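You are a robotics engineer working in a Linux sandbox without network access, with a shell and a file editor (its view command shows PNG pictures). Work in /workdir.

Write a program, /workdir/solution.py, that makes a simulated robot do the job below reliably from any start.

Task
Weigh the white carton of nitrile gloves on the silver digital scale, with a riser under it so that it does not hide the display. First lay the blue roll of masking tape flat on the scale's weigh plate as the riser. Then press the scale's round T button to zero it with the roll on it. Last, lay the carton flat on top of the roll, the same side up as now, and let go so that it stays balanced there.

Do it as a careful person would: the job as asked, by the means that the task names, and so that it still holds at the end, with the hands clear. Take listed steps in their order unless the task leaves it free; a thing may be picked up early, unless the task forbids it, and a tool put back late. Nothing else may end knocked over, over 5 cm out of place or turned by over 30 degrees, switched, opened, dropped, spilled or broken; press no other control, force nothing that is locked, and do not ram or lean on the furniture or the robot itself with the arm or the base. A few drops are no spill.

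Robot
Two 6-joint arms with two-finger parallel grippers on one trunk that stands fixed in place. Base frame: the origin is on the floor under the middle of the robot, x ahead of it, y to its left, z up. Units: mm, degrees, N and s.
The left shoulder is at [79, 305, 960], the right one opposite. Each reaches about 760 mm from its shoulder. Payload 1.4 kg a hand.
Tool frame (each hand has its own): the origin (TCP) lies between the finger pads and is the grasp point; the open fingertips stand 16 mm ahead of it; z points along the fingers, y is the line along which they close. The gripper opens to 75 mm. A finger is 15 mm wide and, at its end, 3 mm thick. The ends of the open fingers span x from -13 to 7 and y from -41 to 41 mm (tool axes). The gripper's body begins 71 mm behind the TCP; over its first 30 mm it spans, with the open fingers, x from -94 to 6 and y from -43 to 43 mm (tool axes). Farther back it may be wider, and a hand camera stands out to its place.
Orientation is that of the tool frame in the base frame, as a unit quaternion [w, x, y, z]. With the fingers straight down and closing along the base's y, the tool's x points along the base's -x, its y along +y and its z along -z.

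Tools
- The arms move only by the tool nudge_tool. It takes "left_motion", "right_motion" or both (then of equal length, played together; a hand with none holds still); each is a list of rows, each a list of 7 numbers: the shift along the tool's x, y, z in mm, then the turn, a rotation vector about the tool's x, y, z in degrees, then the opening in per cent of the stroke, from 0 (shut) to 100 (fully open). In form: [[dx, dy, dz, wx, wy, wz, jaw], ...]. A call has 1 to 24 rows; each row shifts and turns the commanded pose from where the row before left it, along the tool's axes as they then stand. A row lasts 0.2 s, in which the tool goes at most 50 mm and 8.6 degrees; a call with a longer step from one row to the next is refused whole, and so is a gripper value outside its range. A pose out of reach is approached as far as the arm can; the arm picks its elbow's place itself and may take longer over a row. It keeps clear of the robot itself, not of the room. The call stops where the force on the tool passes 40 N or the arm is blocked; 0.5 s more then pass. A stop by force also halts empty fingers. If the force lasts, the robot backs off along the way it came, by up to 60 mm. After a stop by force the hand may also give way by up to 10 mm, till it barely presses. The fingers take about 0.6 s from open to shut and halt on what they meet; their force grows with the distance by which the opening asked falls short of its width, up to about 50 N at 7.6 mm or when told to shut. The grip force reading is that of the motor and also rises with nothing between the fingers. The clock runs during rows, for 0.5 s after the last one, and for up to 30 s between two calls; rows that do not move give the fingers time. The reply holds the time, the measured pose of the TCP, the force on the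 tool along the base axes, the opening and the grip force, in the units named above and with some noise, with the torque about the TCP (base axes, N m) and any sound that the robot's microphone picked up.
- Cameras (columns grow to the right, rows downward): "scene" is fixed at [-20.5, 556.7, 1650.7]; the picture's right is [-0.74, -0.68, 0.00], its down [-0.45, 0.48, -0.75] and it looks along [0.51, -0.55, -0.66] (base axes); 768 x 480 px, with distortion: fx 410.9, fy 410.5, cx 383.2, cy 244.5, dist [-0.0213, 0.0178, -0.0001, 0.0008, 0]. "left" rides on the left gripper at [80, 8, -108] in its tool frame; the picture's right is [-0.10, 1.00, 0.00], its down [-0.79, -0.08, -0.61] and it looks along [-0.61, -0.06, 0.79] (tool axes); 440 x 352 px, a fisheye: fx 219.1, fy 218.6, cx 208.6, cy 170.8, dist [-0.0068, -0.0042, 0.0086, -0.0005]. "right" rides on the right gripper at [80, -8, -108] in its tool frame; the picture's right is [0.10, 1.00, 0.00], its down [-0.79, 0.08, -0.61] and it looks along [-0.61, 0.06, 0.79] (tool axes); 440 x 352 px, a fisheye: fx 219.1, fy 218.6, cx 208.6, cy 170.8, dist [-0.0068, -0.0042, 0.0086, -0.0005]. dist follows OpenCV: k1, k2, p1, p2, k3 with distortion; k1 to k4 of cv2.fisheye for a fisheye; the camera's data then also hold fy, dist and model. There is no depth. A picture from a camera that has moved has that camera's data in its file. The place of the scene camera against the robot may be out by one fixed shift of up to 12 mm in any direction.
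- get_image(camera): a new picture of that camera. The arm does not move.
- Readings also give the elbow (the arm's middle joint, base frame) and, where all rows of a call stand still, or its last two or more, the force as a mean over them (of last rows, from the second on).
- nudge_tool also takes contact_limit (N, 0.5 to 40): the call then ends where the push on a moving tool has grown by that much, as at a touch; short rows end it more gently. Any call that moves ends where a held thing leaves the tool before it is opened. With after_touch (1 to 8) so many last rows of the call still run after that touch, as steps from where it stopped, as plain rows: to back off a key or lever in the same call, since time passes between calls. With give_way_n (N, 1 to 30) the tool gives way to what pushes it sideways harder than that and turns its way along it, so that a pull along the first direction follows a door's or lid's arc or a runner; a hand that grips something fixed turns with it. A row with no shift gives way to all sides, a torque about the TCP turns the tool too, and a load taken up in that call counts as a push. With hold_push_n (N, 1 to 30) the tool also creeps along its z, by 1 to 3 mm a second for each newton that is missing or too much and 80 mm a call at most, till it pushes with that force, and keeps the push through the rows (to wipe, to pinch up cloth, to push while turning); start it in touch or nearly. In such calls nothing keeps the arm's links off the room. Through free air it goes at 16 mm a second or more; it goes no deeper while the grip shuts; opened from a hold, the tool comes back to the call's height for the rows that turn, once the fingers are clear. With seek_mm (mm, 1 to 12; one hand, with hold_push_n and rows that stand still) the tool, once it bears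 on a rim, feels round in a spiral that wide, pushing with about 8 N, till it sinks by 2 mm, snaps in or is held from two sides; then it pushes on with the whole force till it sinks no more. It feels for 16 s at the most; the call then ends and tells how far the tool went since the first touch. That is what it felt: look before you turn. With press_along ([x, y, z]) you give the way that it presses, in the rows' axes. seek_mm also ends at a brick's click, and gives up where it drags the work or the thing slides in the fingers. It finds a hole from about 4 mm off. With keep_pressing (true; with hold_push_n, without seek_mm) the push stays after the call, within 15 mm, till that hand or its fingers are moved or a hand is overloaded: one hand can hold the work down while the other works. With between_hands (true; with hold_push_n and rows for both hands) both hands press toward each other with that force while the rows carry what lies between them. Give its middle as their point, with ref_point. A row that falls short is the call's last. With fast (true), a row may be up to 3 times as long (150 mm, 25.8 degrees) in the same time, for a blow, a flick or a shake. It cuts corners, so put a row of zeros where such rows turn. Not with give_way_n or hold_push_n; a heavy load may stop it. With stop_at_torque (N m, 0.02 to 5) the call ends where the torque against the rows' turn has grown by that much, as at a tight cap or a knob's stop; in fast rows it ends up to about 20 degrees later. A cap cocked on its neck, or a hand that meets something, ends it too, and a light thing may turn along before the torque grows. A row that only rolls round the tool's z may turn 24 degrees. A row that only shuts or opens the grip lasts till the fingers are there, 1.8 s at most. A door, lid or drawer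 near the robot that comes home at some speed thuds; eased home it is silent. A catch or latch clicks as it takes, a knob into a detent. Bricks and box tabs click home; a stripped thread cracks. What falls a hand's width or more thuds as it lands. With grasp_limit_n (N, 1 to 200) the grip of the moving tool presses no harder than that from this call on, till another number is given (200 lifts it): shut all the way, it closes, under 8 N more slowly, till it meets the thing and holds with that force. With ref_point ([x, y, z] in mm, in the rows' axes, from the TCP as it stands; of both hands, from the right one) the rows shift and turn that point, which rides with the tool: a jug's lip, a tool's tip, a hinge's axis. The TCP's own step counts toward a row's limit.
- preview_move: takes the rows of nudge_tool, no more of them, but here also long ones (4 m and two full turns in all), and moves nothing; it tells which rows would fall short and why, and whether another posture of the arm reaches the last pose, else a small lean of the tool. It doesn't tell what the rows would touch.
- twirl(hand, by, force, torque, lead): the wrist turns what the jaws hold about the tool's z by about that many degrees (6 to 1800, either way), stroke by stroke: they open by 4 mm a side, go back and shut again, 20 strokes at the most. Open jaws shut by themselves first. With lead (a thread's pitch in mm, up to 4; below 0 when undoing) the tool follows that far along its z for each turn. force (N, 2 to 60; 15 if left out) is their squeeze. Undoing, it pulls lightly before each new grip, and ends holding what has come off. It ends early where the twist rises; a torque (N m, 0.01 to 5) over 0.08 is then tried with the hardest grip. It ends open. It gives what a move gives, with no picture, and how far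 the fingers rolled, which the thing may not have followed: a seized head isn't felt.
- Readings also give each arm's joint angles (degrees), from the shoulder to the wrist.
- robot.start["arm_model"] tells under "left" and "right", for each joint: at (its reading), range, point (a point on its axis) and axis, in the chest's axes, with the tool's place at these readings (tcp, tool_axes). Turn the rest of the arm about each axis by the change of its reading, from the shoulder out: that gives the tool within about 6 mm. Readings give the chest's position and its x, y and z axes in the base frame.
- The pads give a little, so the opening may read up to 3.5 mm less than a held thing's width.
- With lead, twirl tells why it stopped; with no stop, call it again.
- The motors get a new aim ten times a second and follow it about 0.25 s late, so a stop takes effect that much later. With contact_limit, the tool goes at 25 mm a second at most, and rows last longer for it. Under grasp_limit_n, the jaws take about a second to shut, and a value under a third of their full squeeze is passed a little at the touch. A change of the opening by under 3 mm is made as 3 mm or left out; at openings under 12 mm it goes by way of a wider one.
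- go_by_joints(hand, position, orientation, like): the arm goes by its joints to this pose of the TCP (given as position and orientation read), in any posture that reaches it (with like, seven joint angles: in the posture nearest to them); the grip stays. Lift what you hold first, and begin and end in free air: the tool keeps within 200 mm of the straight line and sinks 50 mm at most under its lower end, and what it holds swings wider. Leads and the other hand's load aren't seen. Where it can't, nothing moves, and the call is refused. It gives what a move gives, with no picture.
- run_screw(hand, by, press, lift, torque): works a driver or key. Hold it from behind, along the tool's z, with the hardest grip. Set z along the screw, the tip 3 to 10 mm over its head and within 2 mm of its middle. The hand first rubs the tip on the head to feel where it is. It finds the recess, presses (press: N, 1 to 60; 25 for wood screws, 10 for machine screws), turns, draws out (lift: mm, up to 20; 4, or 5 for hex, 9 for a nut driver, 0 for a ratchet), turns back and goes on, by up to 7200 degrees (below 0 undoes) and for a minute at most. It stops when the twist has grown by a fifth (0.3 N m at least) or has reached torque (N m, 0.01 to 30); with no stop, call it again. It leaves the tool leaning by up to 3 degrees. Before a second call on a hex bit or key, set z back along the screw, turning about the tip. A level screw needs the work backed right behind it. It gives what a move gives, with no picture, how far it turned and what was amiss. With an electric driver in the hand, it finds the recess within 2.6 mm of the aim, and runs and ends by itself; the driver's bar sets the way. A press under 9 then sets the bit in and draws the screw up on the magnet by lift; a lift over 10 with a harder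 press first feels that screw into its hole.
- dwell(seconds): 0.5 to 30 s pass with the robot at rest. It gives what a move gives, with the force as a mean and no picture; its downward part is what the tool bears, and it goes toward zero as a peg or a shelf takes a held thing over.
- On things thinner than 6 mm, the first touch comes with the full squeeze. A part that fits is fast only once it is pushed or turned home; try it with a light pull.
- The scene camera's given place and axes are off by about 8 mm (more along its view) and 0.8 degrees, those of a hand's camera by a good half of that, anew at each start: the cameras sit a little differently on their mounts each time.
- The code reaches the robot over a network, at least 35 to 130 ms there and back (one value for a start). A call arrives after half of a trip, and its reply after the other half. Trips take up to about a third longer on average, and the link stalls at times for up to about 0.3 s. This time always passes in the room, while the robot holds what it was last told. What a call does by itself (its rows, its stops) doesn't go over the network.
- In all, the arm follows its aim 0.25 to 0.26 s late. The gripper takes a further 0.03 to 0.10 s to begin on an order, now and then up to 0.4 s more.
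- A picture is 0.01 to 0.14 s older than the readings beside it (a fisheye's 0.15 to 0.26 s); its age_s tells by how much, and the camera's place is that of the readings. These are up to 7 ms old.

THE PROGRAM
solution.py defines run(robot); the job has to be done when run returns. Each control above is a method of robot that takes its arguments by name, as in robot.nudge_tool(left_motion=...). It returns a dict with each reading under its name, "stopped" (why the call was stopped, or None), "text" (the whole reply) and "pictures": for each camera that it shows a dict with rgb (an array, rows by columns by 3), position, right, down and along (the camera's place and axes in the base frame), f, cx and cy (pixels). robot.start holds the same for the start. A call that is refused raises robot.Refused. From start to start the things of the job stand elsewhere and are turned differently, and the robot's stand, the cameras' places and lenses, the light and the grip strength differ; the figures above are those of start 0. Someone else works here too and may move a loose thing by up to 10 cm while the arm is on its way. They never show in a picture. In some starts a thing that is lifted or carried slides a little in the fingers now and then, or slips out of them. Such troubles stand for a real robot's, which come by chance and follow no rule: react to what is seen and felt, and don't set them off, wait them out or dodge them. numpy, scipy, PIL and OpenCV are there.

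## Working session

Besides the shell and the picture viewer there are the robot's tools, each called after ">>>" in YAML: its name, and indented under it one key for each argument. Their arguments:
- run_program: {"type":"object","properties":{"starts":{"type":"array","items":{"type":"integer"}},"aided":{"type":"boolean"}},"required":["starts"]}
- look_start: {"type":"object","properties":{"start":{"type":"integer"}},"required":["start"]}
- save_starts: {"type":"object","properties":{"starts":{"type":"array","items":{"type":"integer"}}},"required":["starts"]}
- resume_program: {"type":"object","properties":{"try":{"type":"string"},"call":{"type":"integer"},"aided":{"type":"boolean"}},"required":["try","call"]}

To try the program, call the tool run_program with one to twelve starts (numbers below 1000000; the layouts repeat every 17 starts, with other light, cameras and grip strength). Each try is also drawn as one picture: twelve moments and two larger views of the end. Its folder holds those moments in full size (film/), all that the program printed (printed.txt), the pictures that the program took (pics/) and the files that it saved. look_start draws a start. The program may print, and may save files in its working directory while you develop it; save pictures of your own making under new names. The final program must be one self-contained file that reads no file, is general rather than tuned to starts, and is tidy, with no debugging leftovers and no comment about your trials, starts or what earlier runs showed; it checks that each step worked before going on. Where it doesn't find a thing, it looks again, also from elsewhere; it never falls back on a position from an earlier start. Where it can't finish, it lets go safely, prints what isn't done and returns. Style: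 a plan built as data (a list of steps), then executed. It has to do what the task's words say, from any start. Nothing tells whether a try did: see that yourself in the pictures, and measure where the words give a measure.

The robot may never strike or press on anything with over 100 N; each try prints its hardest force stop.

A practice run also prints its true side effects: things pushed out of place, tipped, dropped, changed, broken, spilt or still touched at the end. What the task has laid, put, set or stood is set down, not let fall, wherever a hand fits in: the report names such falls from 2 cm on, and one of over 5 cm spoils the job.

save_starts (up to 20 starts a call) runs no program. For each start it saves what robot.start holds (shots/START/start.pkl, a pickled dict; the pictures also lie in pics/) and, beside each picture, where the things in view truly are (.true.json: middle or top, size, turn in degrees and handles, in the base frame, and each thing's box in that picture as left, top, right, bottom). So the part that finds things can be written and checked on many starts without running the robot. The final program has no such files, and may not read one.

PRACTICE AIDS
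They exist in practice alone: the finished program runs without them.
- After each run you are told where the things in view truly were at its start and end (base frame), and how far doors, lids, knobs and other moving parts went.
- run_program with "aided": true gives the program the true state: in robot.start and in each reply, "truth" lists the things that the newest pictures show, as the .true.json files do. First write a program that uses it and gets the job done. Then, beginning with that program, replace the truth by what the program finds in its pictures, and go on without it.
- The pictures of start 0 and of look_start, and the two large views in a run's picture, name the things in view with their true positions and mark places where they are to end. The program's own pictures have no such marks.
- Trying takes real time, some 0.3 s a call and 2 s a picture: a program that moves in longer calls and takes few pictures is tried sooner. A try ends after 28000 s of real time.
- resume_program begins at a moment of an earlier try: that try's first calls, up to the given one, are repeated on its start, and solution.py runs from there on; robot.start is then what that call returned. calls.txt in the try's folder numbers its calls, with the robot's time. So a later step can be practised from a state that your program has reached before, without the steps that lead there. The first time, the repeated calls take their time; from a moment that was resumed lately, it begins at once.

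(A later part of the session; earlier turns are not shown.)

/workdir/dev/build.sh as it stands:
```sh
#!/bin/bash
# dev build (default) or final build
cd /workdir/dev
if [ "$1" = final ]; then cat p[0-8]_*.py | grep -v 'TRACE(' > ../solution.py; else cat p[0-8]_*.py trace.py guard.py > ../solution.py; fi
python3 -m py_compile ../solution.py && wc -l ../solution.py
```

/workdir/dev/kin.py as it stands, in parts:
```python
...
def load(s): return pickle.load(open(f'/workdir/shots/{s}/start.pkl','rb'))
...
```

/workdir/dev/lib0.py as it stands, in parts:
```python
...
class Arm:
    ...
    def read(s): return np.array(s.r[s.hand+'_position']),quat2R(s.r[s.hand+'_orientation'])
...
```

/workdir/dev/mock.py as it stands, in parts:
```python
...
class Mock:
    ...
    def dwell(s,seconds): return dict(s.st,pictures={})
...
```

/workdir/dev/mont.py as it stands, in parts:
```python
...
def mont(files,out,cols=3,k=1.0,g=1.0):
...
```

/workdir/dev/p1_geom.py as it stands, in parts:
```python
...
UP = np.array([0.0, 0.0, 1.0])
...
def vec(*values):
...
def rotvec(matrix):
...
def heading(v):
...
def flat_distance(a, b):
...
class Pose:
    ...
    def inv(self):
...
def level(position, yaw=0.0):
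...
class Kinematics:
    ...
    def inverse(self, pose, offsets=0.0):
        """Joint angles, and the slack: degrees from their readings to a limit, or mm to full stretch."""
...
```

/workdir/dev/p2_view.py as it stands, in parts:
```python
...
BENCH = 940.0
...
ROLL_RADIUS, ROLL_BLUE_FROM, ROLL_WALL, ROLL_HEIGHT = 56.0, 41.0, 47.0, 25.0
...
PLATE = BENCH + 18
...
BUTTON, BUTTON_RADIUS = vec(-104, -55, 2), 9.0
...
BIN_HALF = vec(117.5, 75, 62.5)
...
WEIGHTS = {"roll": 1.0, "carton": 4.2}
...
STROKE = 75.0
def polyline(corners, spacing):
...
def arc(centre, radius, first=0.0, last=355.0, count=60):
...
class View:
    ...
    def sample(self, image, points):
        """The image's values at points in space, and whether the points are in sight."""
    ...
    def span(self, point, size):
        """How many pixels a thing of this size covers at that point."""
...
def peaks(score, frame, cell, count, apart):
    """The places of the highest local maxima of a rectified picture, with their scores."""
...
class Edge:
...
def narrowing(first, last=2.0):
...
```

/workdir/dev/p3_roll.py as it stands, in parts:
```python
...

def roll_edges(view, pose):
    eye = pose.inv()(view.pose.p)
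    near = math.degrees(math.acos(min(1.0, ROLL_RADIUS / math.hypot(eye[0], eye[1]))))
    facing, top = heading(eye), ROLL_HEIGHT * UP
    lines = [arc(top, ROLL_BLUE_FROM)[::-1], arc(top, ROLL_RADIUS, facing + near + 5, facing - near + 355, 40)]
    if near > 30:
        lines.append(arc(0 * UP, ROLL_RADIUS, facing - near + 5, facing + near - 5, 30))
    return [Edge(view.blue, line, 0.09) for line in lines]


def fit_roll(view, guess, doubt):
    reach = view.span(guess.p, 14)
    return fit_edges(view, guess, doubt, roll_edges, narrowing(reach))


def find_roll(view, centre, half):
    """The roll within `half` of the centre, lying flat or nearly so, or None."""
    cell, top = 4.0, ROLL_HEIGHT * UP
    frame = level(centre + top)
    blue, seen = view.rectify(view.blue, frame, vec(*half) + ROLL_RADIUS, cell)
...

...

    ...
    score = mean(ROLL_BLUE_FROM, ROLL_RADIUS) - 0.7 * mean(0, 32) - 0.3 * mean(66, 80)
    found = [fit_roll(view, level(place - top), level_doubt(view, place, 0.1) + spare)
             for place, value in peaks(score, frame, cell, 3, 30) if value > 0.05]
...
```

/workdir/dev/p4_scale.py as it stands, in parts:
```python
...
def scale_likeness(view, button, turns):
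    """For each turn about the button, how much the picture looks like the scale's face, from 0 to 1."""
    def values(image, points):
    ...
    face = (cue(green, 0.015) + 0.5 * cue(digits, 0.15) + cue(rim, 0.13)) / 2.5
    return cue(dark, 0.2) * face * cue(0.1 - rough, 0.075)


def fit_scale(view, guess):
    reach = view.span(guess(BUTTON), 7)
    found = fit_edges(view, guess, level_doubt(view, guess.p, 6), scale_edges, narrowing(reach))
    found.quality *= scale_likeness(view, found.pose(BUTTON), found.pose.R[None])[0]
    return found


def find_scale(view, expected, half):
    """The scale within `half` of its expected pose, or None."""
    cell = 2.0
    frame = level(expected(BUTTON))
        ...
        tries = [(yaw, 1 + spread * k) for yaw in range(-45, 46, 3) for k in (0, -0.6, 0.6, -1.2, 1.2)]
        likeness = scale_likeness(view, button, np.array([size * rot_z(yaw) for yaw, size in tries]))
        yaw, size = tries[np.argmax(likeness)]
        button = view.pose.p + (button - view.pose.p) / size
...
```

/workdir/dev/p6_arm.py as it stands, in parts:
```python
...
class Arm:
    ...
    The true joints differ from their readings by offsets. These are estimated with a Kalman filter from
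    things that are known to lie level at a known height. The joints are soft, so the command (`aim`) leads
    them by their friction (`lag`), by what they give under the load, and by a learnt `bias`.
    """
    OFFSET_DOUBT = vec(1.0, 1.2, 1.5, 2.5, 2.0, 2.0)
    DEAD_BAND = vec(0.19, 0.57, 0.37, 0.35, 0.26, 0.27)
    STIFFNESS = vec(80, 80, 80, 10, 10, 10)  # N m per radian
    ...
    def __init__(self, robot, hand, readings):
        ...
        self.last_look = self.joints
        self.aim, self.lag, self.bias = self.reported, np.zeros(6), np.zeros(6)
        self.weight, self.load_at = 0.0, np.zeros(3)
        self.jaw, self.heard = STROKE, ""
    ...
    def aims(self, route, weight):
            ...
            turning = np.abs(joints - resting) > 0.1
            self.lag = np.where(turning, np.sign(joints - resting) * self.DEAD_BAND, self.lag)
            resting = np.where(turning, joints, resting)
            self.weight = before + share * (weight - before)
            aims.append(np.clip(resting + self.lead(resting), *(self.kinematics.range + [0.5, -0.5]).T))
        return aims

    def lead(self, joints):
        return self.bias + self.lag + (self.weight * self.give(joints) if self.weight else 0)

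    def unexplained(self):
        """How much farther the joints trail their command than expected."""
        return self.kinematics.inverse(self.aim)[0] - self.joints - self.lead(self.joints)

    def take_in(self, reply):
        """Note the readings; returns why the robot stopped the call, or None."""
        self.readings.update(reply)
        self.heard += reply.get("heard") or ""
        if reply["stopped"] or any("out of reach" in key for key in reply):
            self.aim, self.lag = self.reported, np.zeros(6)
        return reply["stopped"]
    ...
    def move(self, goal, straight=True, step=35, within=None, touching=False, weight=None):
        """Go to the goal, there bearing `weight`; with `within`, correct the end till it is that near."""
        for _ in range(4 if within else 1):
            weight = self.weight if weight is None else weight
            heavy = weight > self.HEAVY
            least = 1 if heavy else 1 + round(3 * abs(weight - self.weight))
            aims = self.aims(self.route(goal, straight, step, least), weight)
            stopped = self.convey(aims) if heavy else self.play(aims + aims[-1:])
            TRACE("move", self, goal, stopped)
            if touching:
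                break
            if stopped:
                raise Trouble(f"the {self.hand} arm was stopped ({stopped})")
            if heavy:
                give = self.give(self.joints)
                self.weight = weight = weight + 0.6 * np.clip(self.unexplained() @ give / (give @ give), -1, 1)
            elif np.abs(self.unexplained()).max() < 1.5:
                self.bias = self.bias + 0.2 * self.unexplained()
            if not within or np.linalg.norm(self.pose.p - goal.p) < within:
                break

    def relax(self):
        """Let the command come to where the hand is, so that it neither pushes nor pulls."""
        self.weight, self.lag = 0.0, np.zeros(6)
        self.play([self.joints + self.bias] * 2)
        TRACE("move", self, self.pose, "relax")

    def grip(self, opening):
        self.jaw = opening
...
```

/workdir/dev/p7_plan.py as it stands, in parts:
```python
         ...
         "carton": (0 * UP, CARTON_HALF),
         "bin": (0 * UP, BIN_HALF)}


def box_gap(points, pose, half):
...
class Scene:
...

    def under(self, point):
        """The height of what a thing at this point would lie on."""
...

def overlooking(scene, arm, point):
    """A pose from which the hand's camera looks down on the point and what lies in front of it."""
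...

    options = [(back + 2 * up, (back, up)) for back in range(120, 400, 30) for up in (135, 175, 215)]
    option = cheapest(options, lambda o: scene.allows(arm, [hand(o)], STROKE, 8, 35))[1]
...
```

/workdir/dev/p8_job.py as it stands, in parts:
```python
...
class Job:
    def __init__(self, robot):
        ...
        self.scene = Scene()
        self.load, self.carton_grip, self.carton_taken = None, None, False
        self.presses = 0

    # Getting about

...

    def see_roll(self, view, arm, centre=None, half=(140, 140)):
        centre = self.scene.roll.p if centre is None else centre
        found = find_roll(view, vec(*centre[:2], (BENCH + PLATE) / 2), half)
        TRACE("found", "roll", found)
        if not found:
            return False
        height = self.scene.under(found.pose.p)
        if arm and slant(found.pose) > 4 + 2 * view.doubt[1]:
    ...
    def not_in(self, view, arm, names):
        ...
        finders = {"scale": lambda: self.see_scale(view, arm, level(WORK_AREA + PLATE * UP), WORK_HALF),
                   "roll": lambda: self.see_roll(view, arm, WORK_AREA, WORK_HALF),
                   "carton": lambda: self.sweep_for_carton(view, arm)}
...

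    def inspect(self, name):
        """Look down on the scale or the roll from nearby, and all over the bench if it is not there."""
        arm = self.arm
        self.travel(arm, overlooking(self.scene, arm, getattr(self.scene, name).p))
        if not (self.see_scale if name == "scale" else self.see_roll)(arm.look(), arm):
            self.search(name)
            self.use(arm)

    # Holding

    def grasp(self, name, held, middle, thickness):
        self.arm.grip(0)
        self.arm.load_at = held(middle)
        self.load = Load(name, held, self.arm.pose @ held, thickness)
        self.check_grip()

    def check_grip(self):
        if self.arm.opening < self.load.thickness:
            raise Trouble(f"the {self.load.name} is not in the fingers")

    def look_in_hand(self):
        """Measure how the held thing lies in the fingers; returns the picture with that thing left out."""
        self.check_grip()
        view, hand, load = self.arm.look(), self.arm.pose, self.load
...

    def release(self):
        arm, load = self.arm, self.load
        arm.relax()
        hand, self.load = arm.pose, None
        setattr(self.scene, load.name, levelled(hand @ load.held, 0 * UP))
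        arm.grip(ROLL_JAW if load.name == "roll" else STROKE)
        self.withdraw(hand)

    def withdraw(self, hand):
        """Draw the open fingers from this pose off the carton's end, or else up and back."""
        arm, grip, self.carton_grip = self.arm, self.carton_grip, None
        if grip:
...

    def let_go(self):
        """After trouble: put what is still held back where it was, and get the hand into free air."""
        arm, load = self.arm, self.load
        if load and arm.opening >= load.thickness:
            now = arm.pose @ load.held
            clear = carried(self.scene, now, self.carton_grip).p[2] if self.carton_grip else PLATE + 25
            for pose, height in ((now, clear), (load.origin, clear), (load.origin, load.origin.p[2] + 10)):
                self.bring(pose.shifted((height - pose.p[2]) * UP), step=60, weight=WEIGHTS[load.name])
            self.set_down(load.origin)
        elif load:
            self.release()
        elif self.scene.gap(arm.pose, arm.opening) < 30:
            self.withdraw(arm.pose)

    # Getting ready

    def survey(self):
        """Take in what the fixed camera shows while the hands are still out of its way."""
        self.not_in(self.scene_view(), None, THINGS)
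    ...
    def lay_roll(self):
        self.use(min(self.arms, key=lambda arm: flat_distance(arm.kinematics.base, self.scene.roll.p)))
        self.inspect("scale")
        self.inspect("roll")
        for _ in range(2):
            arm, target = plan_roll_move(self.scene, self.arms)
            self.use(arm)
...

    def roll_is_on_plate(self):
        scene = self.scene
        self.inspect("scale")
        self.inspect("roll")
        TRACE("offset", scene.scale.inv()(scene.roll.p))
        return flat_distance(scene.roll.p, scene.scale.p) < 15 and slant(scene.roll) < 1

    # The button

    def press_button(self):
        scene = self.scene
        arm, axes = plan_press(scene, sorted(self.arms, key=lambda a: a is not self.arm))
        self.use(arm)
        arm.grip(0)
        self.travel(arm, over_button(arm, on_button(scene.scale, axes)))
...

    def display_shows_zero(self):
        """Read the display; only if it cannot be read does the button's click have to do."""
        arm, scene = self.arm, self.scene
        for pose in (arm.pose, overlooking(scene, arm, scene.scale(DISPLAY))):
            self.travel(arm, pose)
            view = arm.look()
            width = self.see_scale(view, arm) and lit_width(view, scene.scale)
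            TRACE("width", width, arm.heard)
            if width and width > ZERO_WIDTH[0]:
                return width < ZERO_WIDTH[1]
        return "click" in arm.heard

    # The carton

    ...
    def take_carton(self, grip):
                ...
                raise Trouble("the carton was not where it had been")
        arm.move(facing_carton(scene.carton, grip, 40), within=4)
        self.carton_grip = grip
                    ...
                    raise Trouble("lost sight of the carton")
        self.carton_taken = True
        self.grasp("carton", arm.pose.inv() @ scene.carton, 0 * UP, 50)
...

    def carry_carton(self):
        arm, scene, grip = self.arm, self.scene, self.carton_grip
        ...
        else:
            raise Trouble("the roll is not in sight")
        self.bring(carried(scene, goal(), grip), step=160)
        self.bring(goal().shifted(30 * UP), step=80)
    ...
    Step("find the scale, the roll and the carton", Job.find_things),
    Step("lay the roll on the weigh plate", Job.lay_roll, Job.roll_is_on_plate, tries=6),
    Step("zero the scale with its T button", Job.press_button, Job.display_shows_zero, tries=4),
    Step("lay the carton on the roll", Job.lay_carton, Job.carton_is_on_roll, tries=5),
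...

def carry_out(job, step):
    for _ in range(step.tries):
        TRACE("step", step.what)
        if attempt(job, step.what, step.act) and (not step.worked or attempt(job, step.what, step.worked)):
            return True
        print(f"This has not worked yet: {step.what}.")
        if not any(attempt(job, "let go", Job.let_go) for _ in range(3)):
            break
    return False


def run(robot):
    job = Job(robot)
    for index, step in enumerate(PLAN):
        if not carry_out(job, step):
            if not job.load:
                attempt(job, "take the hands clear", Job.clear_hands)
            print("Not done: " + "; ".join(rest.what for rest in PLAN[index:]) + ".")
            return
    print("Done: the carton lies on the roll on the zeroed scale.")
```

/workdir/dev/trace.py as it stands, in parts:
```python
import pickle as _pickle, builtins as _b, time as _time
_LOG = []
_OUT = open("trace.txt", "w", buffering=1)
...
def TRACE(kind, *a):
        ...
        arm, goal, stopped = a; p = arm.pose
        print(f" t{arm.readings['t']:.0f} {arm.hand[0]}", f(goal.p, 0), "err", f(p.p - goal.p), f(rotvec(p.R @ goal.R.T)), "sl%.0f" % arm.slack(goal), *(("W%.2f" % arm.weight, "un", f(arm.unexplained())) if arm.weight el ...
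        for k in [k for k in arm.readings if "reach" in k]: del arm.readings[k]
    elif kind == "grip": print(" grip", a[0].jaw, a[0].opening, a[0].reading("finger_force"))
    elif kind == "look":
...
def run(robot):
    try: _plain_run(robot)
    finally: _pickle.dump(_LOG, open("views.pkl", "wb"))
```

View /workdir/pics/z.png

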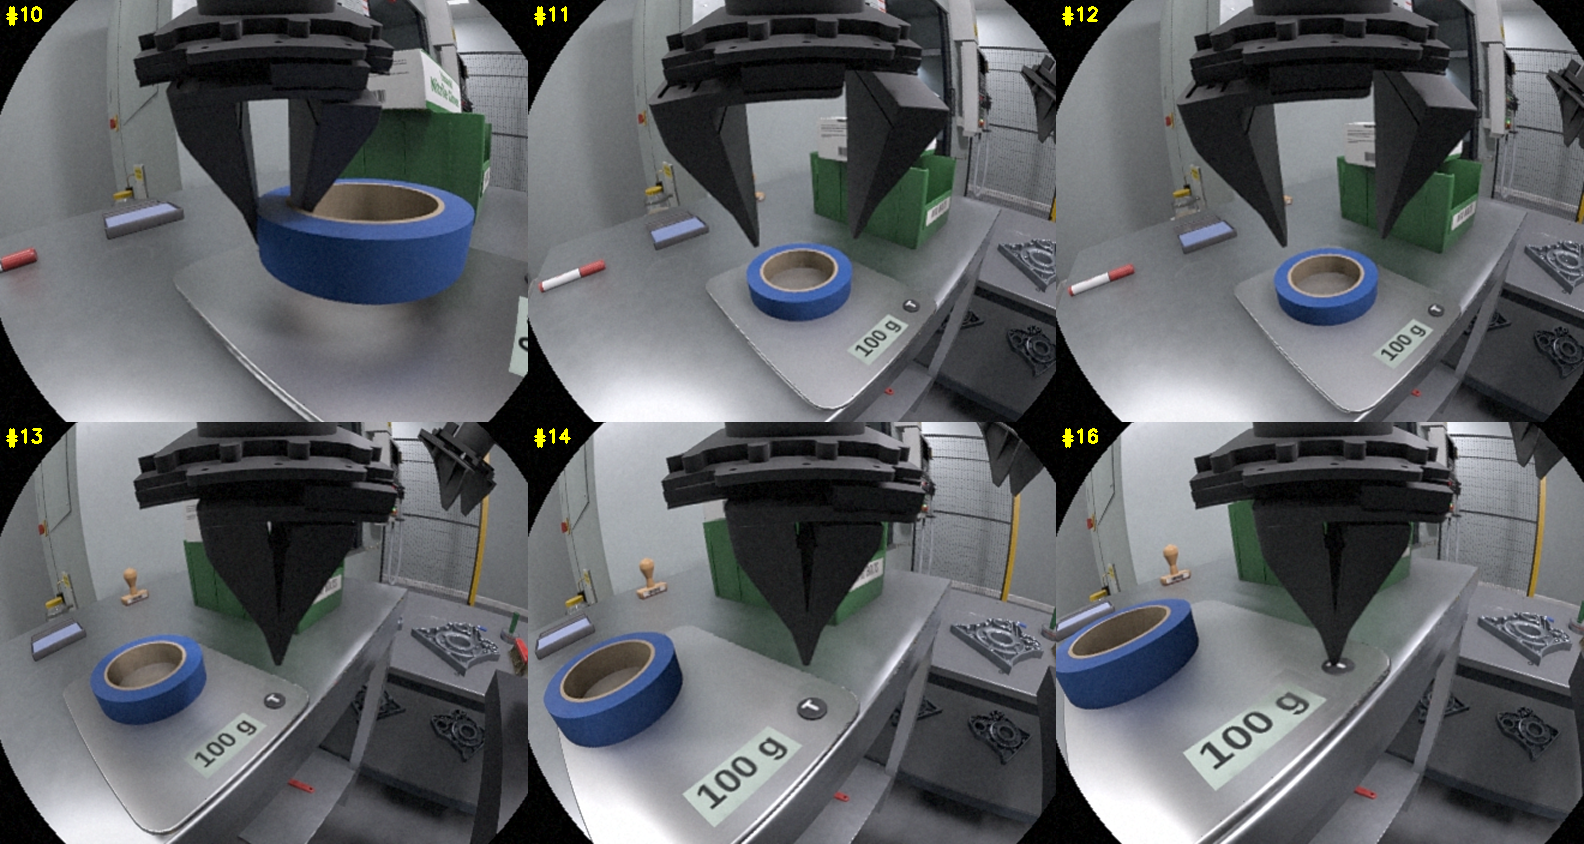

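```bash
cd /workdir/dev; python3 - <<'EOF'
from vt import *
A=looks('019_start22');B=looks('019_start18')
ims=[]
for tag,L,sc in [('22 #%d'%i,A[i],level([512,-6,958],1)) for i in (7,8,9)]+[('18 #%d'%i,B[i],level([580,122,958],0)) for i in (7,8,9)]:
    v=view_at(L);f=fit_edges(v,sc,level_doubt(v,sc.p,6),scale_edges,narrowing(v.span(sc(BUTTON),7)))
    print(tag,f.pose.p.round(),round(f.quality,2),scale_likeness(v,f.pose(BUTTON),f.pose.R[None]))
    ims.append(shown(L,[f.pose(e.points) for e in scale_edges(v,sc)],k=1.2,tag=tag))
mont(ims,'/workdir/pics/z.png',3)
EOF
```

```text
22 #7 [507.  -6. 960.] 0.69 [0.]
22 #8 [507.  -6. 960.] 0.63 [0.]
22 #9 [509.  -3. 961.] 0.57 [0.0567862]
18 #7 [579. 122. 958.] 0.63 [0.]
18 #8 [580. 128. 959.] 0.6 [0.]
18 #9 [579. 123. 957.] 0.7 [0.67362428]
```

View /workdir/pics/z.png

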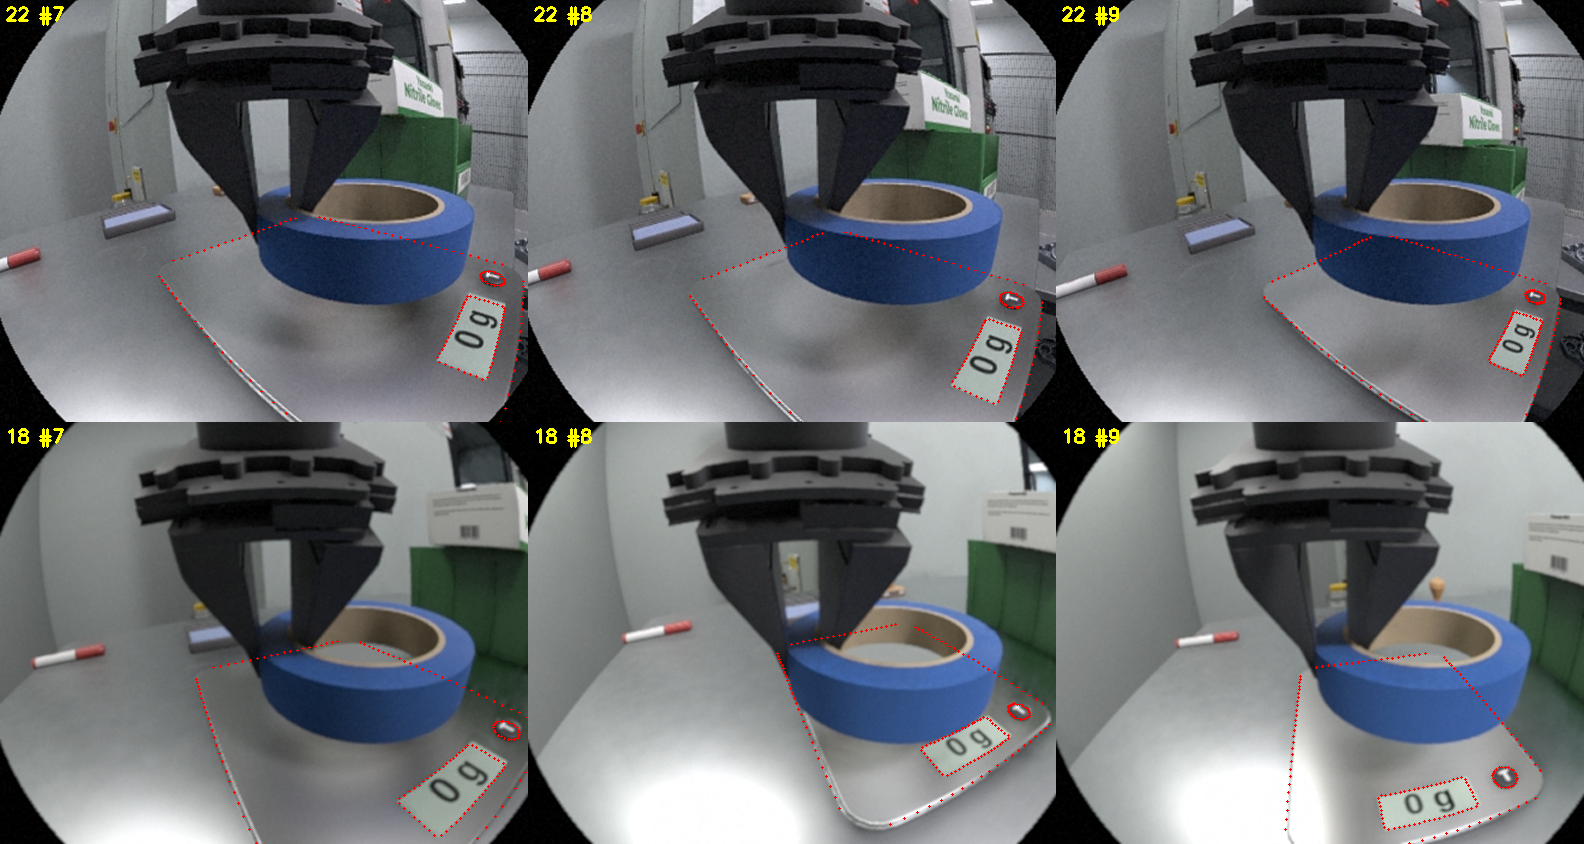

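```bash
cd /workdir/dev; python3 - <<'EOF'
from vt import *
# image circle
for s in (0,1,2,3,4,5,6,7):
    for h in ('left',):
        p=load(s)['pictures'][h];g=np.asarray(p['rgb']).astype(float).mean(2);r=np.hypot(*(np.indices(g.shape)-np.array([p['cy'],p['cx']])[:,None,None]))
        print(s,round(p['cx']),round(p['cy']),round(p['f']),[int(g[(r>=k)&(r<k+2)].mean()) for k in range(220,256,4)])
def parts(view, button, turns):
    def values(image, points):
        found, seen = view.sample(image, button + (points - BUTTON) @ turns.transpose(0, 2, 1))
        return np.ma.array(found, mask=~seen)
    dark = values(view.light, arc(BUTTON, 15, 0, 315, 8)).min(axis=1) - values(view.light, arc(BUTTON, 6, 0, 315, 8)).mean(axis=1)
    frame = values(view.green, DISPLAY_FRAME).reshape(len(turns), 4, -1).mean(axis=2)
    green = values(view.green, DISPLAY_WINDOW).mean(axis=1) - frame.max(axis=1)
    line = values(view.light, DISPLAY_DIGITS)
    digits = np.minimum(line[:, :14].max(axis=1), line[:, -14:].max(axis=1)) - line[:, 8:-8].min(axis=1)
    inside, outside = (values(view.light, points) for points in SCALE_RIM)
    rim = np.minimum(np.abs(inside - outside), 0.15).sum(axis=1) / np.maximum(outside.count(axis=1), 50)
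    rough = np.minimum(np.abs(np.diff(values(view.light, SCALE_BARE))), 0.15).filled(0.06).mean(axis=1)
    return [round(float(np.ma.filled(x,np.nan)[0]),3) for x in (dark/.2,green/.015,digits/.15,rim/.13,(.1-rough)/.075)]
for run,sc in (('019_start22',level([510,-4,958],1)),('019_start18',level([580,122,958],0))):
    for i,L in enumerate(looks(run)[:18]):
        if i in (0,7,8,9,10,11,13,14,15,17):
            v=view_at(L);f=fit_edges(v,sc,level_doubt(v,sc.p,6),scale_edges,narrowing(v.span(sc(BUTTON),7)))
            print(run[-2:],i,f.pose.p.round(),round(f.quality,2),parts(v,f.pose(BUTTON),f.pose.R[None]))
EOF
```

```text
0 209 171 219 [82, 82, 81, 77, 77, 75, 59, 0, 0]
1 209 171 219 [83, 83, 83, 80, 77, 75, 57, 0, 0]
2 209 171 219 [83, 82, 82, 81, 83, 85, 68, 0, 0]
3 209 171 219 [77, 75, 75, 72, 69, 67, 52, 0, 0]
4 209 171 219 [84, 85, 88, 90, 94, 96, 74, 0, 0]
5 209 171 219 [83, 83, 83, 81, 79, 78, 60, 0, 0]
6 209 171 219 [72, 70, 67, 63, 63, 68, 60, 0, 0]
7 209 171 219 [76, 77, 77, 78, 79, 78, 60, 0, 0]
22 0 [506. -11. 961.] 0.22 [-2.929, -0.99, 0.438, 0.637, 0.405]
22 7 [506.  -7. 960.] 0.68 [-0.766, 2.023, 10.812, 0.714, 0.419]
22 8 [507.  -6. 960.] 0.63 [-0.492, 2.136, 10.538, 0.759, 0.513]
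22 9 [509.  -4. 961.] 0.58 [0.069, 1.927, 8.367, 0.834, 0.692]
22 10 [507.  -6. 960.] 0.45 [nan, 1.264, nan, 0.772, 0.749]
22 11 [507.  -2. 960.] 0.77 [1.033, 1.691, 7.376, 1.039, 0.941]
22 13 [507.  -0. 960.] 0.81 [1.777, 2.11, 7.996, 0.769, 0.836]
22 14 [506.  -2. 960.] 0.7 [1.271, 2.122, 7.991, 0.858, 0.731]
22 15 [510.  -2. 960.] 0.72 [1.035, 1.932, 8.446, 0.861, 0.514]
22 17 [513.  -4. 957.] 0.74 [1.928, 2.023, 7.474, 0.95, 0.869]
18 0 [580. 119. 969.] 0.4 [-1.113, -0.857, 0.265, 1.018, 0.965]
18 7 [579. 122. 958.] 0.63 [-2.566, 0.831, 8.357, 0.637, 0.389]
18 8 [580. 128. 959.] 0.6 [-1.055, 1.563, 5.222, 0.824, 0.532]
18 9 [579. 123. 957.] 0.7 [1.8, 2.32, 8.109, 0.754, 0.747]
18 10 [581. 126. 955.] 0.66 [nan, 0.334, nan, 0.585, 0.442]
18 11 [577. 126. 956.] 0.75 [1.937, 2.144, 4.475, 0.873, 1.1]
18 13 [581. 124. 958.] 0.73 [2.744, 2.151, 5.205, 0.998, 0.506]
18 14 [581. 124. 960.] 0.72 [2.467, 2.05, 8.243, 1.059, 0.688]
18 15 [583. 122. 962.] 0.77 [2.275, 2.079, 8.229, 1.045, 0.483]
18 17 [581. 128. 954.] 0.75 [2.725, 2.176, 6.158, 1.013, 0.532]
```

```bash
cd /workdir/dev; python3 - <<'EOF'
def sub(path, old, new, count=1):
    s=open(path).read(); assert old in s, (path, old); open(path,'w').write(s.replace(old,new) if count==0 else s.replace(old,new,count))
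def between(path, a, b, new):
    s=open(path).read(); i=s.index(a); j=s.index(b,i) if b else len(s); open(path,'w').write(s[:i]+new+s[j:])

sub('p2_view.py',"> 225]","> 240]")

# ---- roll
between('p3_roll.py','def roll_edges','def fit_roll','''def roll_edges(view, pose):
    """The outline of the blue tape: from above with the hole in it, from low down only its flank."""
    eye = pose.inv()(view.pose.p)
    near = math.degrees(math.acos(min(1.0, ROLL_RADIUS / math.hypot(eye[0], eye[1]))))
    facing, top = heading(eye), ROLL_HEIGHT * UP
    front = arc(0 * UP, ROLL_RADIUS, facing - near + 5, facing + near - 5, 30)
    right, left = arc(0 * UP, ROLL_RADIUS, facing + near, facing - near, 2)
    lines = [front, polyline([right, right + top], 3)[1:-1], polyline([left + top, left], 3)[1:-1]] * (near > 30)
    if eye[2] > ROLL_HEIGHT + 12:
        lines += [arc(top, ROLL_BLUE_FROM)[::-1], arc(top, ROLL_RADIUS, facing + near + 5, facing - near + 355, 40)]
    else:
        lines.append(front[::-1] + top)
    return [Edge(view.blue, line, 0.09) for line in lines]


''')
between('p3_roll.py','def find_roll','    cell, top','''def find_roll(view, expected, half):
    """The roll within `half` of its expected place, lying flat or nearly so, or None."""
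''')
sub('p3_roll.py',"frame = level(centre + top)","frame = level(expected + top)")
between('p3_roll.py','    found = [fit_roll(view, level(place - top)',None,'''    places = [expected] + [place - top for place, value in peaks(score, frame, cell, 3, 30) if value > 0.05]
    found = [fit_roll(view, level(place), level_doubt(view, place, 0.1) + spare) for place in places]
    return max((s for s in found if s.quality > 0.6), key=lambda s: s.quality, default=None)
''')

# ---- scale
sub('p4_scale.py','''    """For each turn about the button, how much the picture looks like the scale's face, from 0 to 1."""''',
'''    """For each turn about the button, how much the picture is like the scale's face and its display, 0 to 1."""''')
sub('p4_scale.py',"    return cue(dark, 0.2) * face * cue(0.1 - rough, 0.075)","    return cue(dark, 0.2) * face * cue(0.1 - rough, 0.075), cue(green, 0.015) * cue(digits, 0.3)")
between('p4_scale.py','def fit_scale','def find_scale','''def fit_scale(view, guess):
    """The scale near the guess; from close by, its edges and display are proof enough."""
    reach = view.span(guess(BUTTON), 7)
    found = fit_edges(view, guess, level_doubt(view, guess.p, 6), scale_edges, narrowing(reach))
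    face, display = scale_likeness(view, found.pose(BUTTON), found.pose.R[None])
    found.quality *= max(face[0], 0.8 * display[0] * (reach > 6 and found.quality > 0.52))
    return found


''')
sub('p4_scale.py',"for yaw, size in tries]))\n","for yaw, size in tries]))[0]\n")

# ---- arm
sub('p6_arm.py','''    things that are known to lie level at a known height. The joints are soft, so the command (`aim`) leads
    them by their friction (`lag`), by what they give under the load, and by a learnt `bias`.''',
'''    things that are known to lie level at a known height. The joints are soft, so the command (`aim`) leads
    them by what they give under the load, by their `friction` in the `sense` they last turned, and by a `bias`.''')
sub('p6_arm.py',"    DEAD_BAND = vec","    FRICTION = vec")
sub('p6_arm.py',"        self.aim, self.lag, self.bias = self.reported, np.zeros(6), np.zeros(6)\n",
"        self.aim, self.sense, self.friction, self.bias = self.reported, np.zeros(6), self.FRICTION, np.zeros(6)\n")
sub('p6_arm.py',"self.lag = np.where(turning, np.sign(joints - resting) * self.DEAD_BAND, self.lag)","self.sense = np.where(turning, np.sign(joints - resting), self.sense)")
between('p6_arm.py','    def lead(self','    def take_in','''    def lead(self, joints):
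        return self.bias + self.sense * self.friction + (self.weight * self.give(joints) if self.weight else 0)

    def adapt(self, turned):
        """Learn from how much farther than expected the joints that turned trail their command."""
        miss = (self.kinematics.inverse(self.aim)[0] - self.joints - self.lead(self.joints)) * turned
        TRACE("adapt", self, turned, miss)
        if np.abs(miss).max() < 1.5 + 0.3 * self.weight:
            self.bias = np.clip(self.bias + 0.5 * miss, -1 - 0.3 * self.weight, 1 + 0.3 * self.weight)
            self.friction = np.clip(self.friction + 0.25 * miss * self.sense, 0.3 * self.FRICTION, 3 * self.FRICTION)

''')
sub('p6_arm.py',"self.aim, self.lag = self.reported, np.zeros(6)","self.aim, self.sense = self.reported, np.zeros(6)")
between('p6_arm.py','        for _ in range(4 if within else 1):','    def grip(','''        weight = self.weight if weight is None else weight
        for _ in range(4 if within else 1):
            least = 1 if weight > self.HEAVY else 1 + round(3 * abs(weight - self.weight))
            before, route = self.joints, list(self.route(goal, straight, step, least))
            aims = self.aims(route, weight)
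            stopped = self.convey(aims) if weight > self.HEAVY else self.play(aims + aims[-1:])
            TRACE("move", self, goal, stopped)
            if touching:
                break
            if stopped:
                raise Trouble(f"the {self.hand} arm was stopped ({stopped})")
            self.adapt(np.abs(route[-1][1] - before) > 0.1)
            if not within or np.linalg.norm(self.pose.p - goal.p) < within:
                break

    def relax(self):
        """Let the command come to where the hand is, so that it neither pushes nor pulls."""
        self.weight, self.sense, self.friction, self.bias = 0.0, np.zeros(6), self.FRICTION, np.zeros(6)
        self.play([self.joints] * 2)
        TRACE("move", self, self.pose, "relax")

''')

# ---- job
sub('p8_job.py','''        centre = self.scene.roll.p if centre is None else centre
        found = find_roll(view, vec(*centre[:2], (BENCH + PLATE) / 2), half)
''','''        found = find_roll(view, self.scene.roll.p if expected is None else expected, half)
''')
sub('p8_job.py',"def see_roll(self, view, arm, centre=None,","def see_roll(self, view, arm, expected=None,")
sub('p8_job.py',"self.see_roll(view, arm, WORK_AREA, WORK_HALF)","self.see_roll(view, arm, WORK_AREA + (BENCH + 9) * UP, WORK_HALF)")
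sub('p8_job.py','''        self.load, self.carton_grip, self.carton_taken = None, None, False
        self.presses = 0
''','''        self.load, self.carton_grip, self.carton_taken = None, None, False
        self.presses = 0
        self.done = set()
''')
between('p8_job.py','        arm.move(facing_carton(scene.carton, grip, 40), within=4)','        self.carton_taken = True','''        arm.move(facing_carton(scene.carton, grip, 40), within=5)
        self.carton_grip = grip
        self.straddle_carton(grip)
''')
sub('p8_job.py','''    def carry_carton(self):''','''    def straddle_carton(self, grip):
        """Pass the fingers over and under the carton's end, from a run-up that has ended at just the right height."""
        arm, scene = self.arm, self.scene

        def miss(goal):
            arm.move(goal(), step=10)
            if not self.see_carton(arm.look(), arm, near=True):
                raise Trouble("lost sight of the carton")
            TRACE("miss", arm.pose(TIP) - goal()(TIP))
            return arm.pose(TIP) - goal()(TIP)

        arm.move(beside_carton(scene.carton, grip, 22), step=25)
        miss(lambda: beside_carton(scene.carton, grip, 15))
        for _ in range(6):
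            off = miss(lambda: beside_carton(scene.carton, grip, 6))
            if abs(off[2]) < 1.6 and np.linalg.norm(off) < 5:
                break
            arm.move(beside_carton(scene.carton, grip, 17), step=15)
        for goal in (lambda: beside_carton(scene.carton, grip, -9), lambda: scene.carton @ grip):
            for _ in range(3):
                if np.linalg.norm(miss(goal)) < 5:
                    break
        if np.linalg.norm(arm.pose.p - (scene.carton @ grip).p) > 10:
            raise Trouble("the fingers did not get around the carton's end")

    def carry_carton(self):''')
EOF
cat >> trace.py <<'EOF'
EOF
python3 - <<'EOF'
s=open('/workdir/dev/trace.py').read()
s=s.replace('''*(("W%.2f" % arm.weight, "un", f(arm.unexplained())) if arm.weight else ()), ''','')
s=s.replace('''    elif kind == "grip":''','''    elif kind == "adapt":
        arm, turned, miss = a
        _MOVES.append(dict(hand=arm.hand, t=arm.readings["t"], aim=arm.kinematics.inverse(arm.aim)[0], joints=arm.joints, sense=arm.sense, turned=turned, miss=miss, weight=arm.weight, give=arm.give(arm.joints), bias=arm.bias, friction=arm.friction))
    elif kind == "grip":''')
s=s.replace("_LOG = []","_LOG = []; _MOVES = []").replace('''finally: _pickle.dump(_LOG, open("views.pkl", "wb"))''','''finally: _pickle.dump(_LOG, open("views.pkl", "wb")); _pickle.dump(_MOVES, open("moves.pkl", "wb"))''')
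open('/workdir/dev/trace.py','w').write(s)
EOF
cd /workdir/dev; python3 - <<'EOF'
from vt import *
A=looks('019_start17')
for i in (3,4,5,9,10,11):
    L=A[i];v=view_at(L);f=find_roll(v,vec(702,297,940),(140,140));print(i,round(v.pose.p[2]),f and (f.pose.p.round(1),rotvec(f.pose.R).round(1),round(f.quality,2)))
A=looks('019_start18')
for i in (1,2,3,4,5):
    L=A[i];v=view_at(L);f=find_roll(v,vec(478,402,940),(140,140));print(i,round(v.pose.p[2]),f and (f.pose.p.round(1),rotvec(f.pose.R).round(1),round(f.quality,2)))
for run,sc in (('019_start22',level([510,-4,958],1)),('019_start18',level([580,122,958],0))):
    for i,L in enumerate(looks(run)[:18]):
        if i in (0,7,8,9,10,11,13,14,15,17):
            f=find_scale(view_at(L),sc,(120,120));print(run[-2:],i,f and (f.pose.p.round(),round(f.quality,2)))
err=[]
for r in scenes():
    v=view_of(r);t=tr(r);f=find_roll(v,vec(620,0,949),(300,560));g=find_scale(v,level([620,0,958]),(300,560))
    T=t.get('masking tape');S=t.get('digital scale')
    err.append((r['run'],None if not(f and T) else round(flat_distance(f.pose.p,T['middle'])),bool(T),f and round(f.quality,2),g and round(g.quality,2)))
print([e for e in err if e[1] is None or e[1]>30 or not e[4] or e[3]<.7])
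EOF
```

```text
3 1034 (array([701.4, 295.6, 942.5]), array([ 0.4,  0.1, -0. ]), 0.95)
4 1012 (array([702.3, 296.8, 943. ]), array([-0.3, -0.1,  0. ]), 0.92)
5 972 (array([704.3, 296.8, 940.6]), array([0.1, 1.2, 0. ]), 0.83)
9 1014 (array([703.3, 297.3, 942.5]), array([ 0.1, -0.2,  0. ]), 0.92)
10 1012 (array([703.3, 297.2, 940.2]), array([ 0.1,  0. , -0. ]), 0.91)
11 972 (array([704.4, 297.2, 941. ]), array([-0.7,  0.5,  0. ]), 0.73)
1 1127 (array([483.4, 408.6, 940. ]), array([ 1.7, -1. , -0. ]), 0.93)
2 1103 (array([481.1, 404.2, 938.8]), array([ 0.4, -1. , -0. ]), 0.91)
3 1046 (array([479.6, 402.1, 939.5]), array([ 0.1, -0.6, -0. ]), 0.89)
4 1046 (array([478.5, 402.2, 940.2]), array([ 0.1, -0.4, -0. ]), 0.91)
5 1004 (array([478.5, 402.1, 939.9]), array([-0.1, -0.1, -0. ]), 0.89)
22 0 (array([520., -19., 970.]), np.float64(0.71))
22 7 (array([506.,  -7., 960.]), np.float64(0.55))
22 8 (array([507.,  -6., 960.]), np.float64(0.5))
22 9 (array([509.,  -4., 961.]), np.float64(0.46))
22 10 None
22 11 (array([507.,  -2., 960.]), np.float64(0.73))
22 13 (array([507.,  -0., 960.]), np.float64(0.65))
22 14 (array([506.,  -3., 959.]), np.float64(0.58))
22 15 (array([510.,  -2., 960.]), np.float64(0.57))
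22 17 (array([513.,  -4., 957.]), np.float64(0.63))
18 0 (array([593., 118., 964.]), np.float64(0.81))
18 7 (array([579., 122., 958.]), np.float64(0.42))
18 8 (array([580., 128., 959.]), np.float64(0.48))
18 9 (array([579., 122., 957.]), np.float64(0.56))
18 10 None
18 11 (array([577., 126., 956.]), np.float64(0.71))
18 13 (array([581., 124., 958.]), np.float64(0.59))
18 14 (array([581., 124., 960.]), np.float64(0.57))
18 15 (array([583., 122., 962.]), np.float64(0.61))
18 17 (array([581., 128., 954.]), np.float64(0.61))Traceback (most recent call last):
  File "<stdin>", line 16, in <module>
KeyError: 'middle'
```

```bash
cd /workdir/dev; cat > scenetest.py <<'EOF'
from vt import *
from multiprocessing import Pool
def one(r):
    v=view_of(r);t=tr(r);f=find_roll(v,vec(620,0,949),(300,560));g=find_scale(v,level([620,0,958]),(300,560))
    T=t.get('masking tape');S=t.get('digital scale')
    pos=lambda T:[x for k,x in T.items() if k in('middle','position','centre','center','at')][0]
    return (r['run'],None if not(f and T) else round(flat_distance(f.pose.p,pos(T))),bool(T),f and round(f.quality,2),None if not(g and S) else round(flat_distance(g.pose.p,vec(*pos(S))+[18,0,0])),g and round(float(g.quality),2))
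R=scenes();print(tr(R[0])['masking tape'])
with Pool(4) as p: err=p.map(one,R)
print([e for e in err if e[1] is None or e[1]>30 or e[4] is None or e[4]>30 or e[3]<.7 or e[5]<.45])
EOF
nproc; timeout 500 python3 scenetest.py
```

```text
2
{'name': 'masking tape', 'centre': [620.0, 244.0, 952.0], 'size': [112.0, 112.0, 25.0], 'yaw': 101.0, 'tilt': 0, 'foot_top_z': [940.0, 965.0], 'box': [247, 264, 298, 307]}
[('1', 27, True, 1.0, None, 0.82), ('2', 6, True, 1.0, None, None), ('4', 33, True, 1.0, None, 0.66), ('8', 12, True, 1.0, None, 0.64), ('9', 28, True, 1.0, None, 0.57), ('11', 18, True, 1.0, None, 0.83), ('12', 34, True, 1.0, 22, 0.68), ('16', 8, True, 1.0, None, 0.91), ('17', 25, True, 1.0, None, 0.9), ('18', 20, True, 0.67, 21, 0.95), ('20', None, True, None, 11, 1.0), ('21', 27, True, 1.0, None, 0.78), ('24', 17, True, 1.0, None, 0.89), ('26', 18, True, 1.0, None, 0.95), ('29', 34, True, 1.0, 22, 0.67), ('31', 7, True, 1.0, None, 0.78), ('32', 9, True, 1.0, None, 0.95), ('33', 27, True, 1.0, None, 0.87), ('34', 11, True, 1.0, None, 0.79), ('36', 15, True, 1.0, None, None), ('38', 20, True, 1.0, None, 0.44), ('40', 15, True, 1.0, 9, 0.36), ('41', 15, True, 1.0, 31, 0.53), ('42', 42, True, 1.0, None, None), ('43', 18, True, 1.0, 17, 0.38), ('45', 20, True, 1.0, None, 0.89), ('46', 33, True, 1.0, 19, 0.68), ('48', 12, True, 1.0, None, 0.85), ('49', 37, True, 0.99, 33, 0.69), ('50', 14, True, 1.0, None, 0.48), ('53', 9, True, 1.0, None, 0.78)]
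```

```bash
cd /workdir/dev; cat > ed.py <<'EOF'
def sub(path, old, new):
    s=open(path).read(); assert s.count(old)==1, (path, s.count(old), old); open(path,'w').write(s.replace(old,new))
def between(path, a, b, new):
    s=open(path).read(); assert s.count(a)>=1,(path,a); i=s.index(a); j=s.index(b,i+1) if b else len(s); open(path,'w').write(s[:i]+new+s[j:])
EOF
python3 - <<'EOF'
from ed import *
J='p8_job.py'
between('p7_plan.py','    def under(self, point)','def overlooking','''    def under(self, point, ignore):
        """The height of what a thing at this point would lie on."""
        for name, top in TOPS.items():
            pose, (middle, half) = getattr(self, name), BOXES[name]
            if name != ignore and pose and np.all(np.abs(pose.inv()(point) - middle)[:2] < half[:2]):
                return top
        return BENCH


''')
sub('p7_plan.py','''         "bin": (0 * UP, BIN_HALF)}
''','''         "bin": (0 * UP, BIN_HALF)}
TOPS = {"bin": BENCH + 2 * BIN_HALF[2], "roll": PLATE + ROLL_HEIGHT, "scale": PLATE}
''')
sub('p7_plan.py','def overlooking(scene, arm, point):','def overlooking(scene, arm, point, nearest=120):')
sub('p7_plan.py','for back in range(120, 400, 30)','for back in range(nearest, 400, 30)')
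sub(J,'height = self.scene.under(found.pose.p)','height = min(PLATE, self.scene.under(found.pose.p, "roll"))')
sub(J,"        self.done = set()\n","        self.done = set()\n")
between(J,'    def inspect(self, name)','    # Holding','''    def inspect(self, name):
        """Look down on the scale or the roll from nearby, else all over the bench; returns the near picture."""
        arm, see = self.arm, self.see_scale if name == "scale" else self.see_roll
        for nearest in (120, 170):
            self.travel(arm, overlooking(self.scene, arm, getattr(self.scene, name).p, nearest))
            view = arm.look()
            if see(view, arm):
                return view
            self.search(name)
            self.use(arm)
        return None

    def inspect_plate(self):
        """Find the scale and the roll, in one picture if that can be; returns the scale's picture."""
        view = self.inspect("scale")
        if not view:
            raise Trouble("the scale does not show from nearby")
        if not self.see_roll(view, self.arm):
            self.inspect("roll")
        TRACE("offset", self.scene.scale.inv()(self.scene.roll.p))
        return view

''')
between(J,'    def release(self):','    def withdraw','''    def release(self):
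        arm, load = self.arm, self.load
        arm.relax()
        hand, self.load = arm.pose, None
        thing, (middle, half) = hand @ load.held, BOXES[load.name]
        height = self.scene.under(thing.p, load.name) + half[2] - middle[2]
        setattr(self.scene, load.name, level([*thing.p[:2], height], thing.yaw))
        arm.grip(ROLL_JAW if load.name == "roll" else STROKE)
        self.withdraw(hand)

''')
between(J,'    def let_go(self):','    # Getting ready','''    def let_go(self):
        """After trouble: put what is still held back where it was, and get the hand into free air."""
        arm, load = self.arm, self.load
        arm.take_in(self.robot.dwell(seconds=0.6))
        if load and arm.opening >= load.thickness:
            now = arm.pose @ load.held
            clear = carried(self.scene, now, self.carton_grip).p[2] if self.carton_grip else PLATE + 25
            for pose, height in ((now, clear), (load.origin, clear), (load.origin, load.origin.p[2] + 10)):
                self.bring(level([*pose.p[:2], height], pose.yaw), step=50, within=8, weight=WEIGHTS[load.name])
            self.set_down(load.origin)
        elif load:
            self.release()
        else:
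            arm.relax()
            if self.carton_grip or self.scene.gap(arm.pose, arm.opening) < 15:
                self.withdraw(arm.pose)

''')
sub(J,'''        self.inspect("scale")
        self.inspect("roll")
        for _ in range(2):''','''        self.inspect("roll")
        self.inspect("scale")
        for _ in range(2):''')
between(J,'    def roll_is_on_plate(self):','    # The button','''    def roll_is_on_plate(self):
        self.inspect_plate()
        return self.roll_lies_within(15)

    def roll_lies_within(self, limit):
        return flat_distance(self.scene.roll.p, self.scene.scale.p) < limit and slant(self.scene.roll) < 1

    def insist_on_roll(self, limit):
        """Go back in the plan if the roll no longer lies this near the middle of the plate."""
        if not self.roll_lies_within(limit):
            self.done -= {Job.lay_roll, Job.press_button}
            raise Trouble("the roll has shifted")

''')
between(J,'    def display_shows_zero(self):','    # The carton','''    def display_shows_zero(self):
        """Read the display; only if it cannot be read does the button's click have to do."""
        arm, scene = self.arm, self.scene
        view = arm.look()
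        widths = [self.see_scale(view, arm) and lit_width(view, scene.scale)]
        widths.append(lit_width(self.inspect_plate(), scene.scale))
        TRACE("width", widths, arm.heard)
        self.insist_on_roll(20)
        legible = [width for width in widths if width and width > ZERO_WIDTH[0]]
        return legible[0] < ZERO_WIDTH[1] if legible else "click" in arm.heard

''')
sub(J,'''            raise Trouble("the roll is not in sight")
''','''            self.done -= {Job.lay_roll, Job.press_button}
            raise Trouble("the roll is not in sight")
        self.insist_on_roll(42)
''')
between(J,'def carry_out(job, step):',None,'''def carry_out(job, step):
    """Try the step once and check it; returns whether it is safe to go on."""
    TRACE("step", step.what)
    if attempt(job, step.what, step.act) and (not step.worked or attempt(job, step.what, step.worked)):
        job.done.add(step.act)
        return True
    print(f"This has not worked yet: {step.what}.")
    return any(attempt(job, "let go", Job.let_go) for _ in range(3))


def run(robot):
    job = Job(robot)
    tries = {step.what: step.tries for step in PLAN}
    while undone := [step for step in PLAN if step.act not in job.done]:
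        step = undone[0]
        tries[step.what] -= 1
        if tries[step.what] < 0 or not carry_out(job, step):
            if not job.load:
                attempt(job, "take the hands clear", Job.clear_hands)
            print("Not done: " + "; ".join(step.what for step in undone) + ".")
            return
    print("Done: the carton lies on the roll on the zeroed scale.")
''')
sub(J,"Job.roll_is_on_plate, tries=6","Job.roll_is_on_plate, tries=8")
sub(J,"Job.display_shows_zero, tries=4","Job.display_shows_zero, tries=6")
sub('p6_arm.py',"        self.play([self.joints] * 2)\n        TRACE(\"move\", self, self.pose","        self.convey([self.within_range(self.joints)])\n        TRACE(\"move\", self, self.pose")
sub('p6_arm.py',"aims.append(np.clip(resting + self.lead(resting), *(self.kinematics.range + [0.5, -0.5]).T))\n        return aims\n","aims.append(self.within_range(resting + self.lead(resting)))\n        return aims\n\n    def within_range(self, joints):\n        return np.clip(joints, *(self.kinematics.range + [0.5, -0.5]).T)\n")
EOF
./build.sh; timeout 250 python3 mock.py 1 2>&1 | tail -4; python3 --version
```

```text
1664 ../solution.py
While trying to lay the roll on the weigh plate: the roll is not where it was.
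This has not worked yet: lay the roll on the weigh plate.
Not done: lay the roll on the weigh plate; zero the scale with its T button; lay the carton on the roll; take the hands clear.
MOCK done 1 136 calls 22.8s
Python 3.13.15
```

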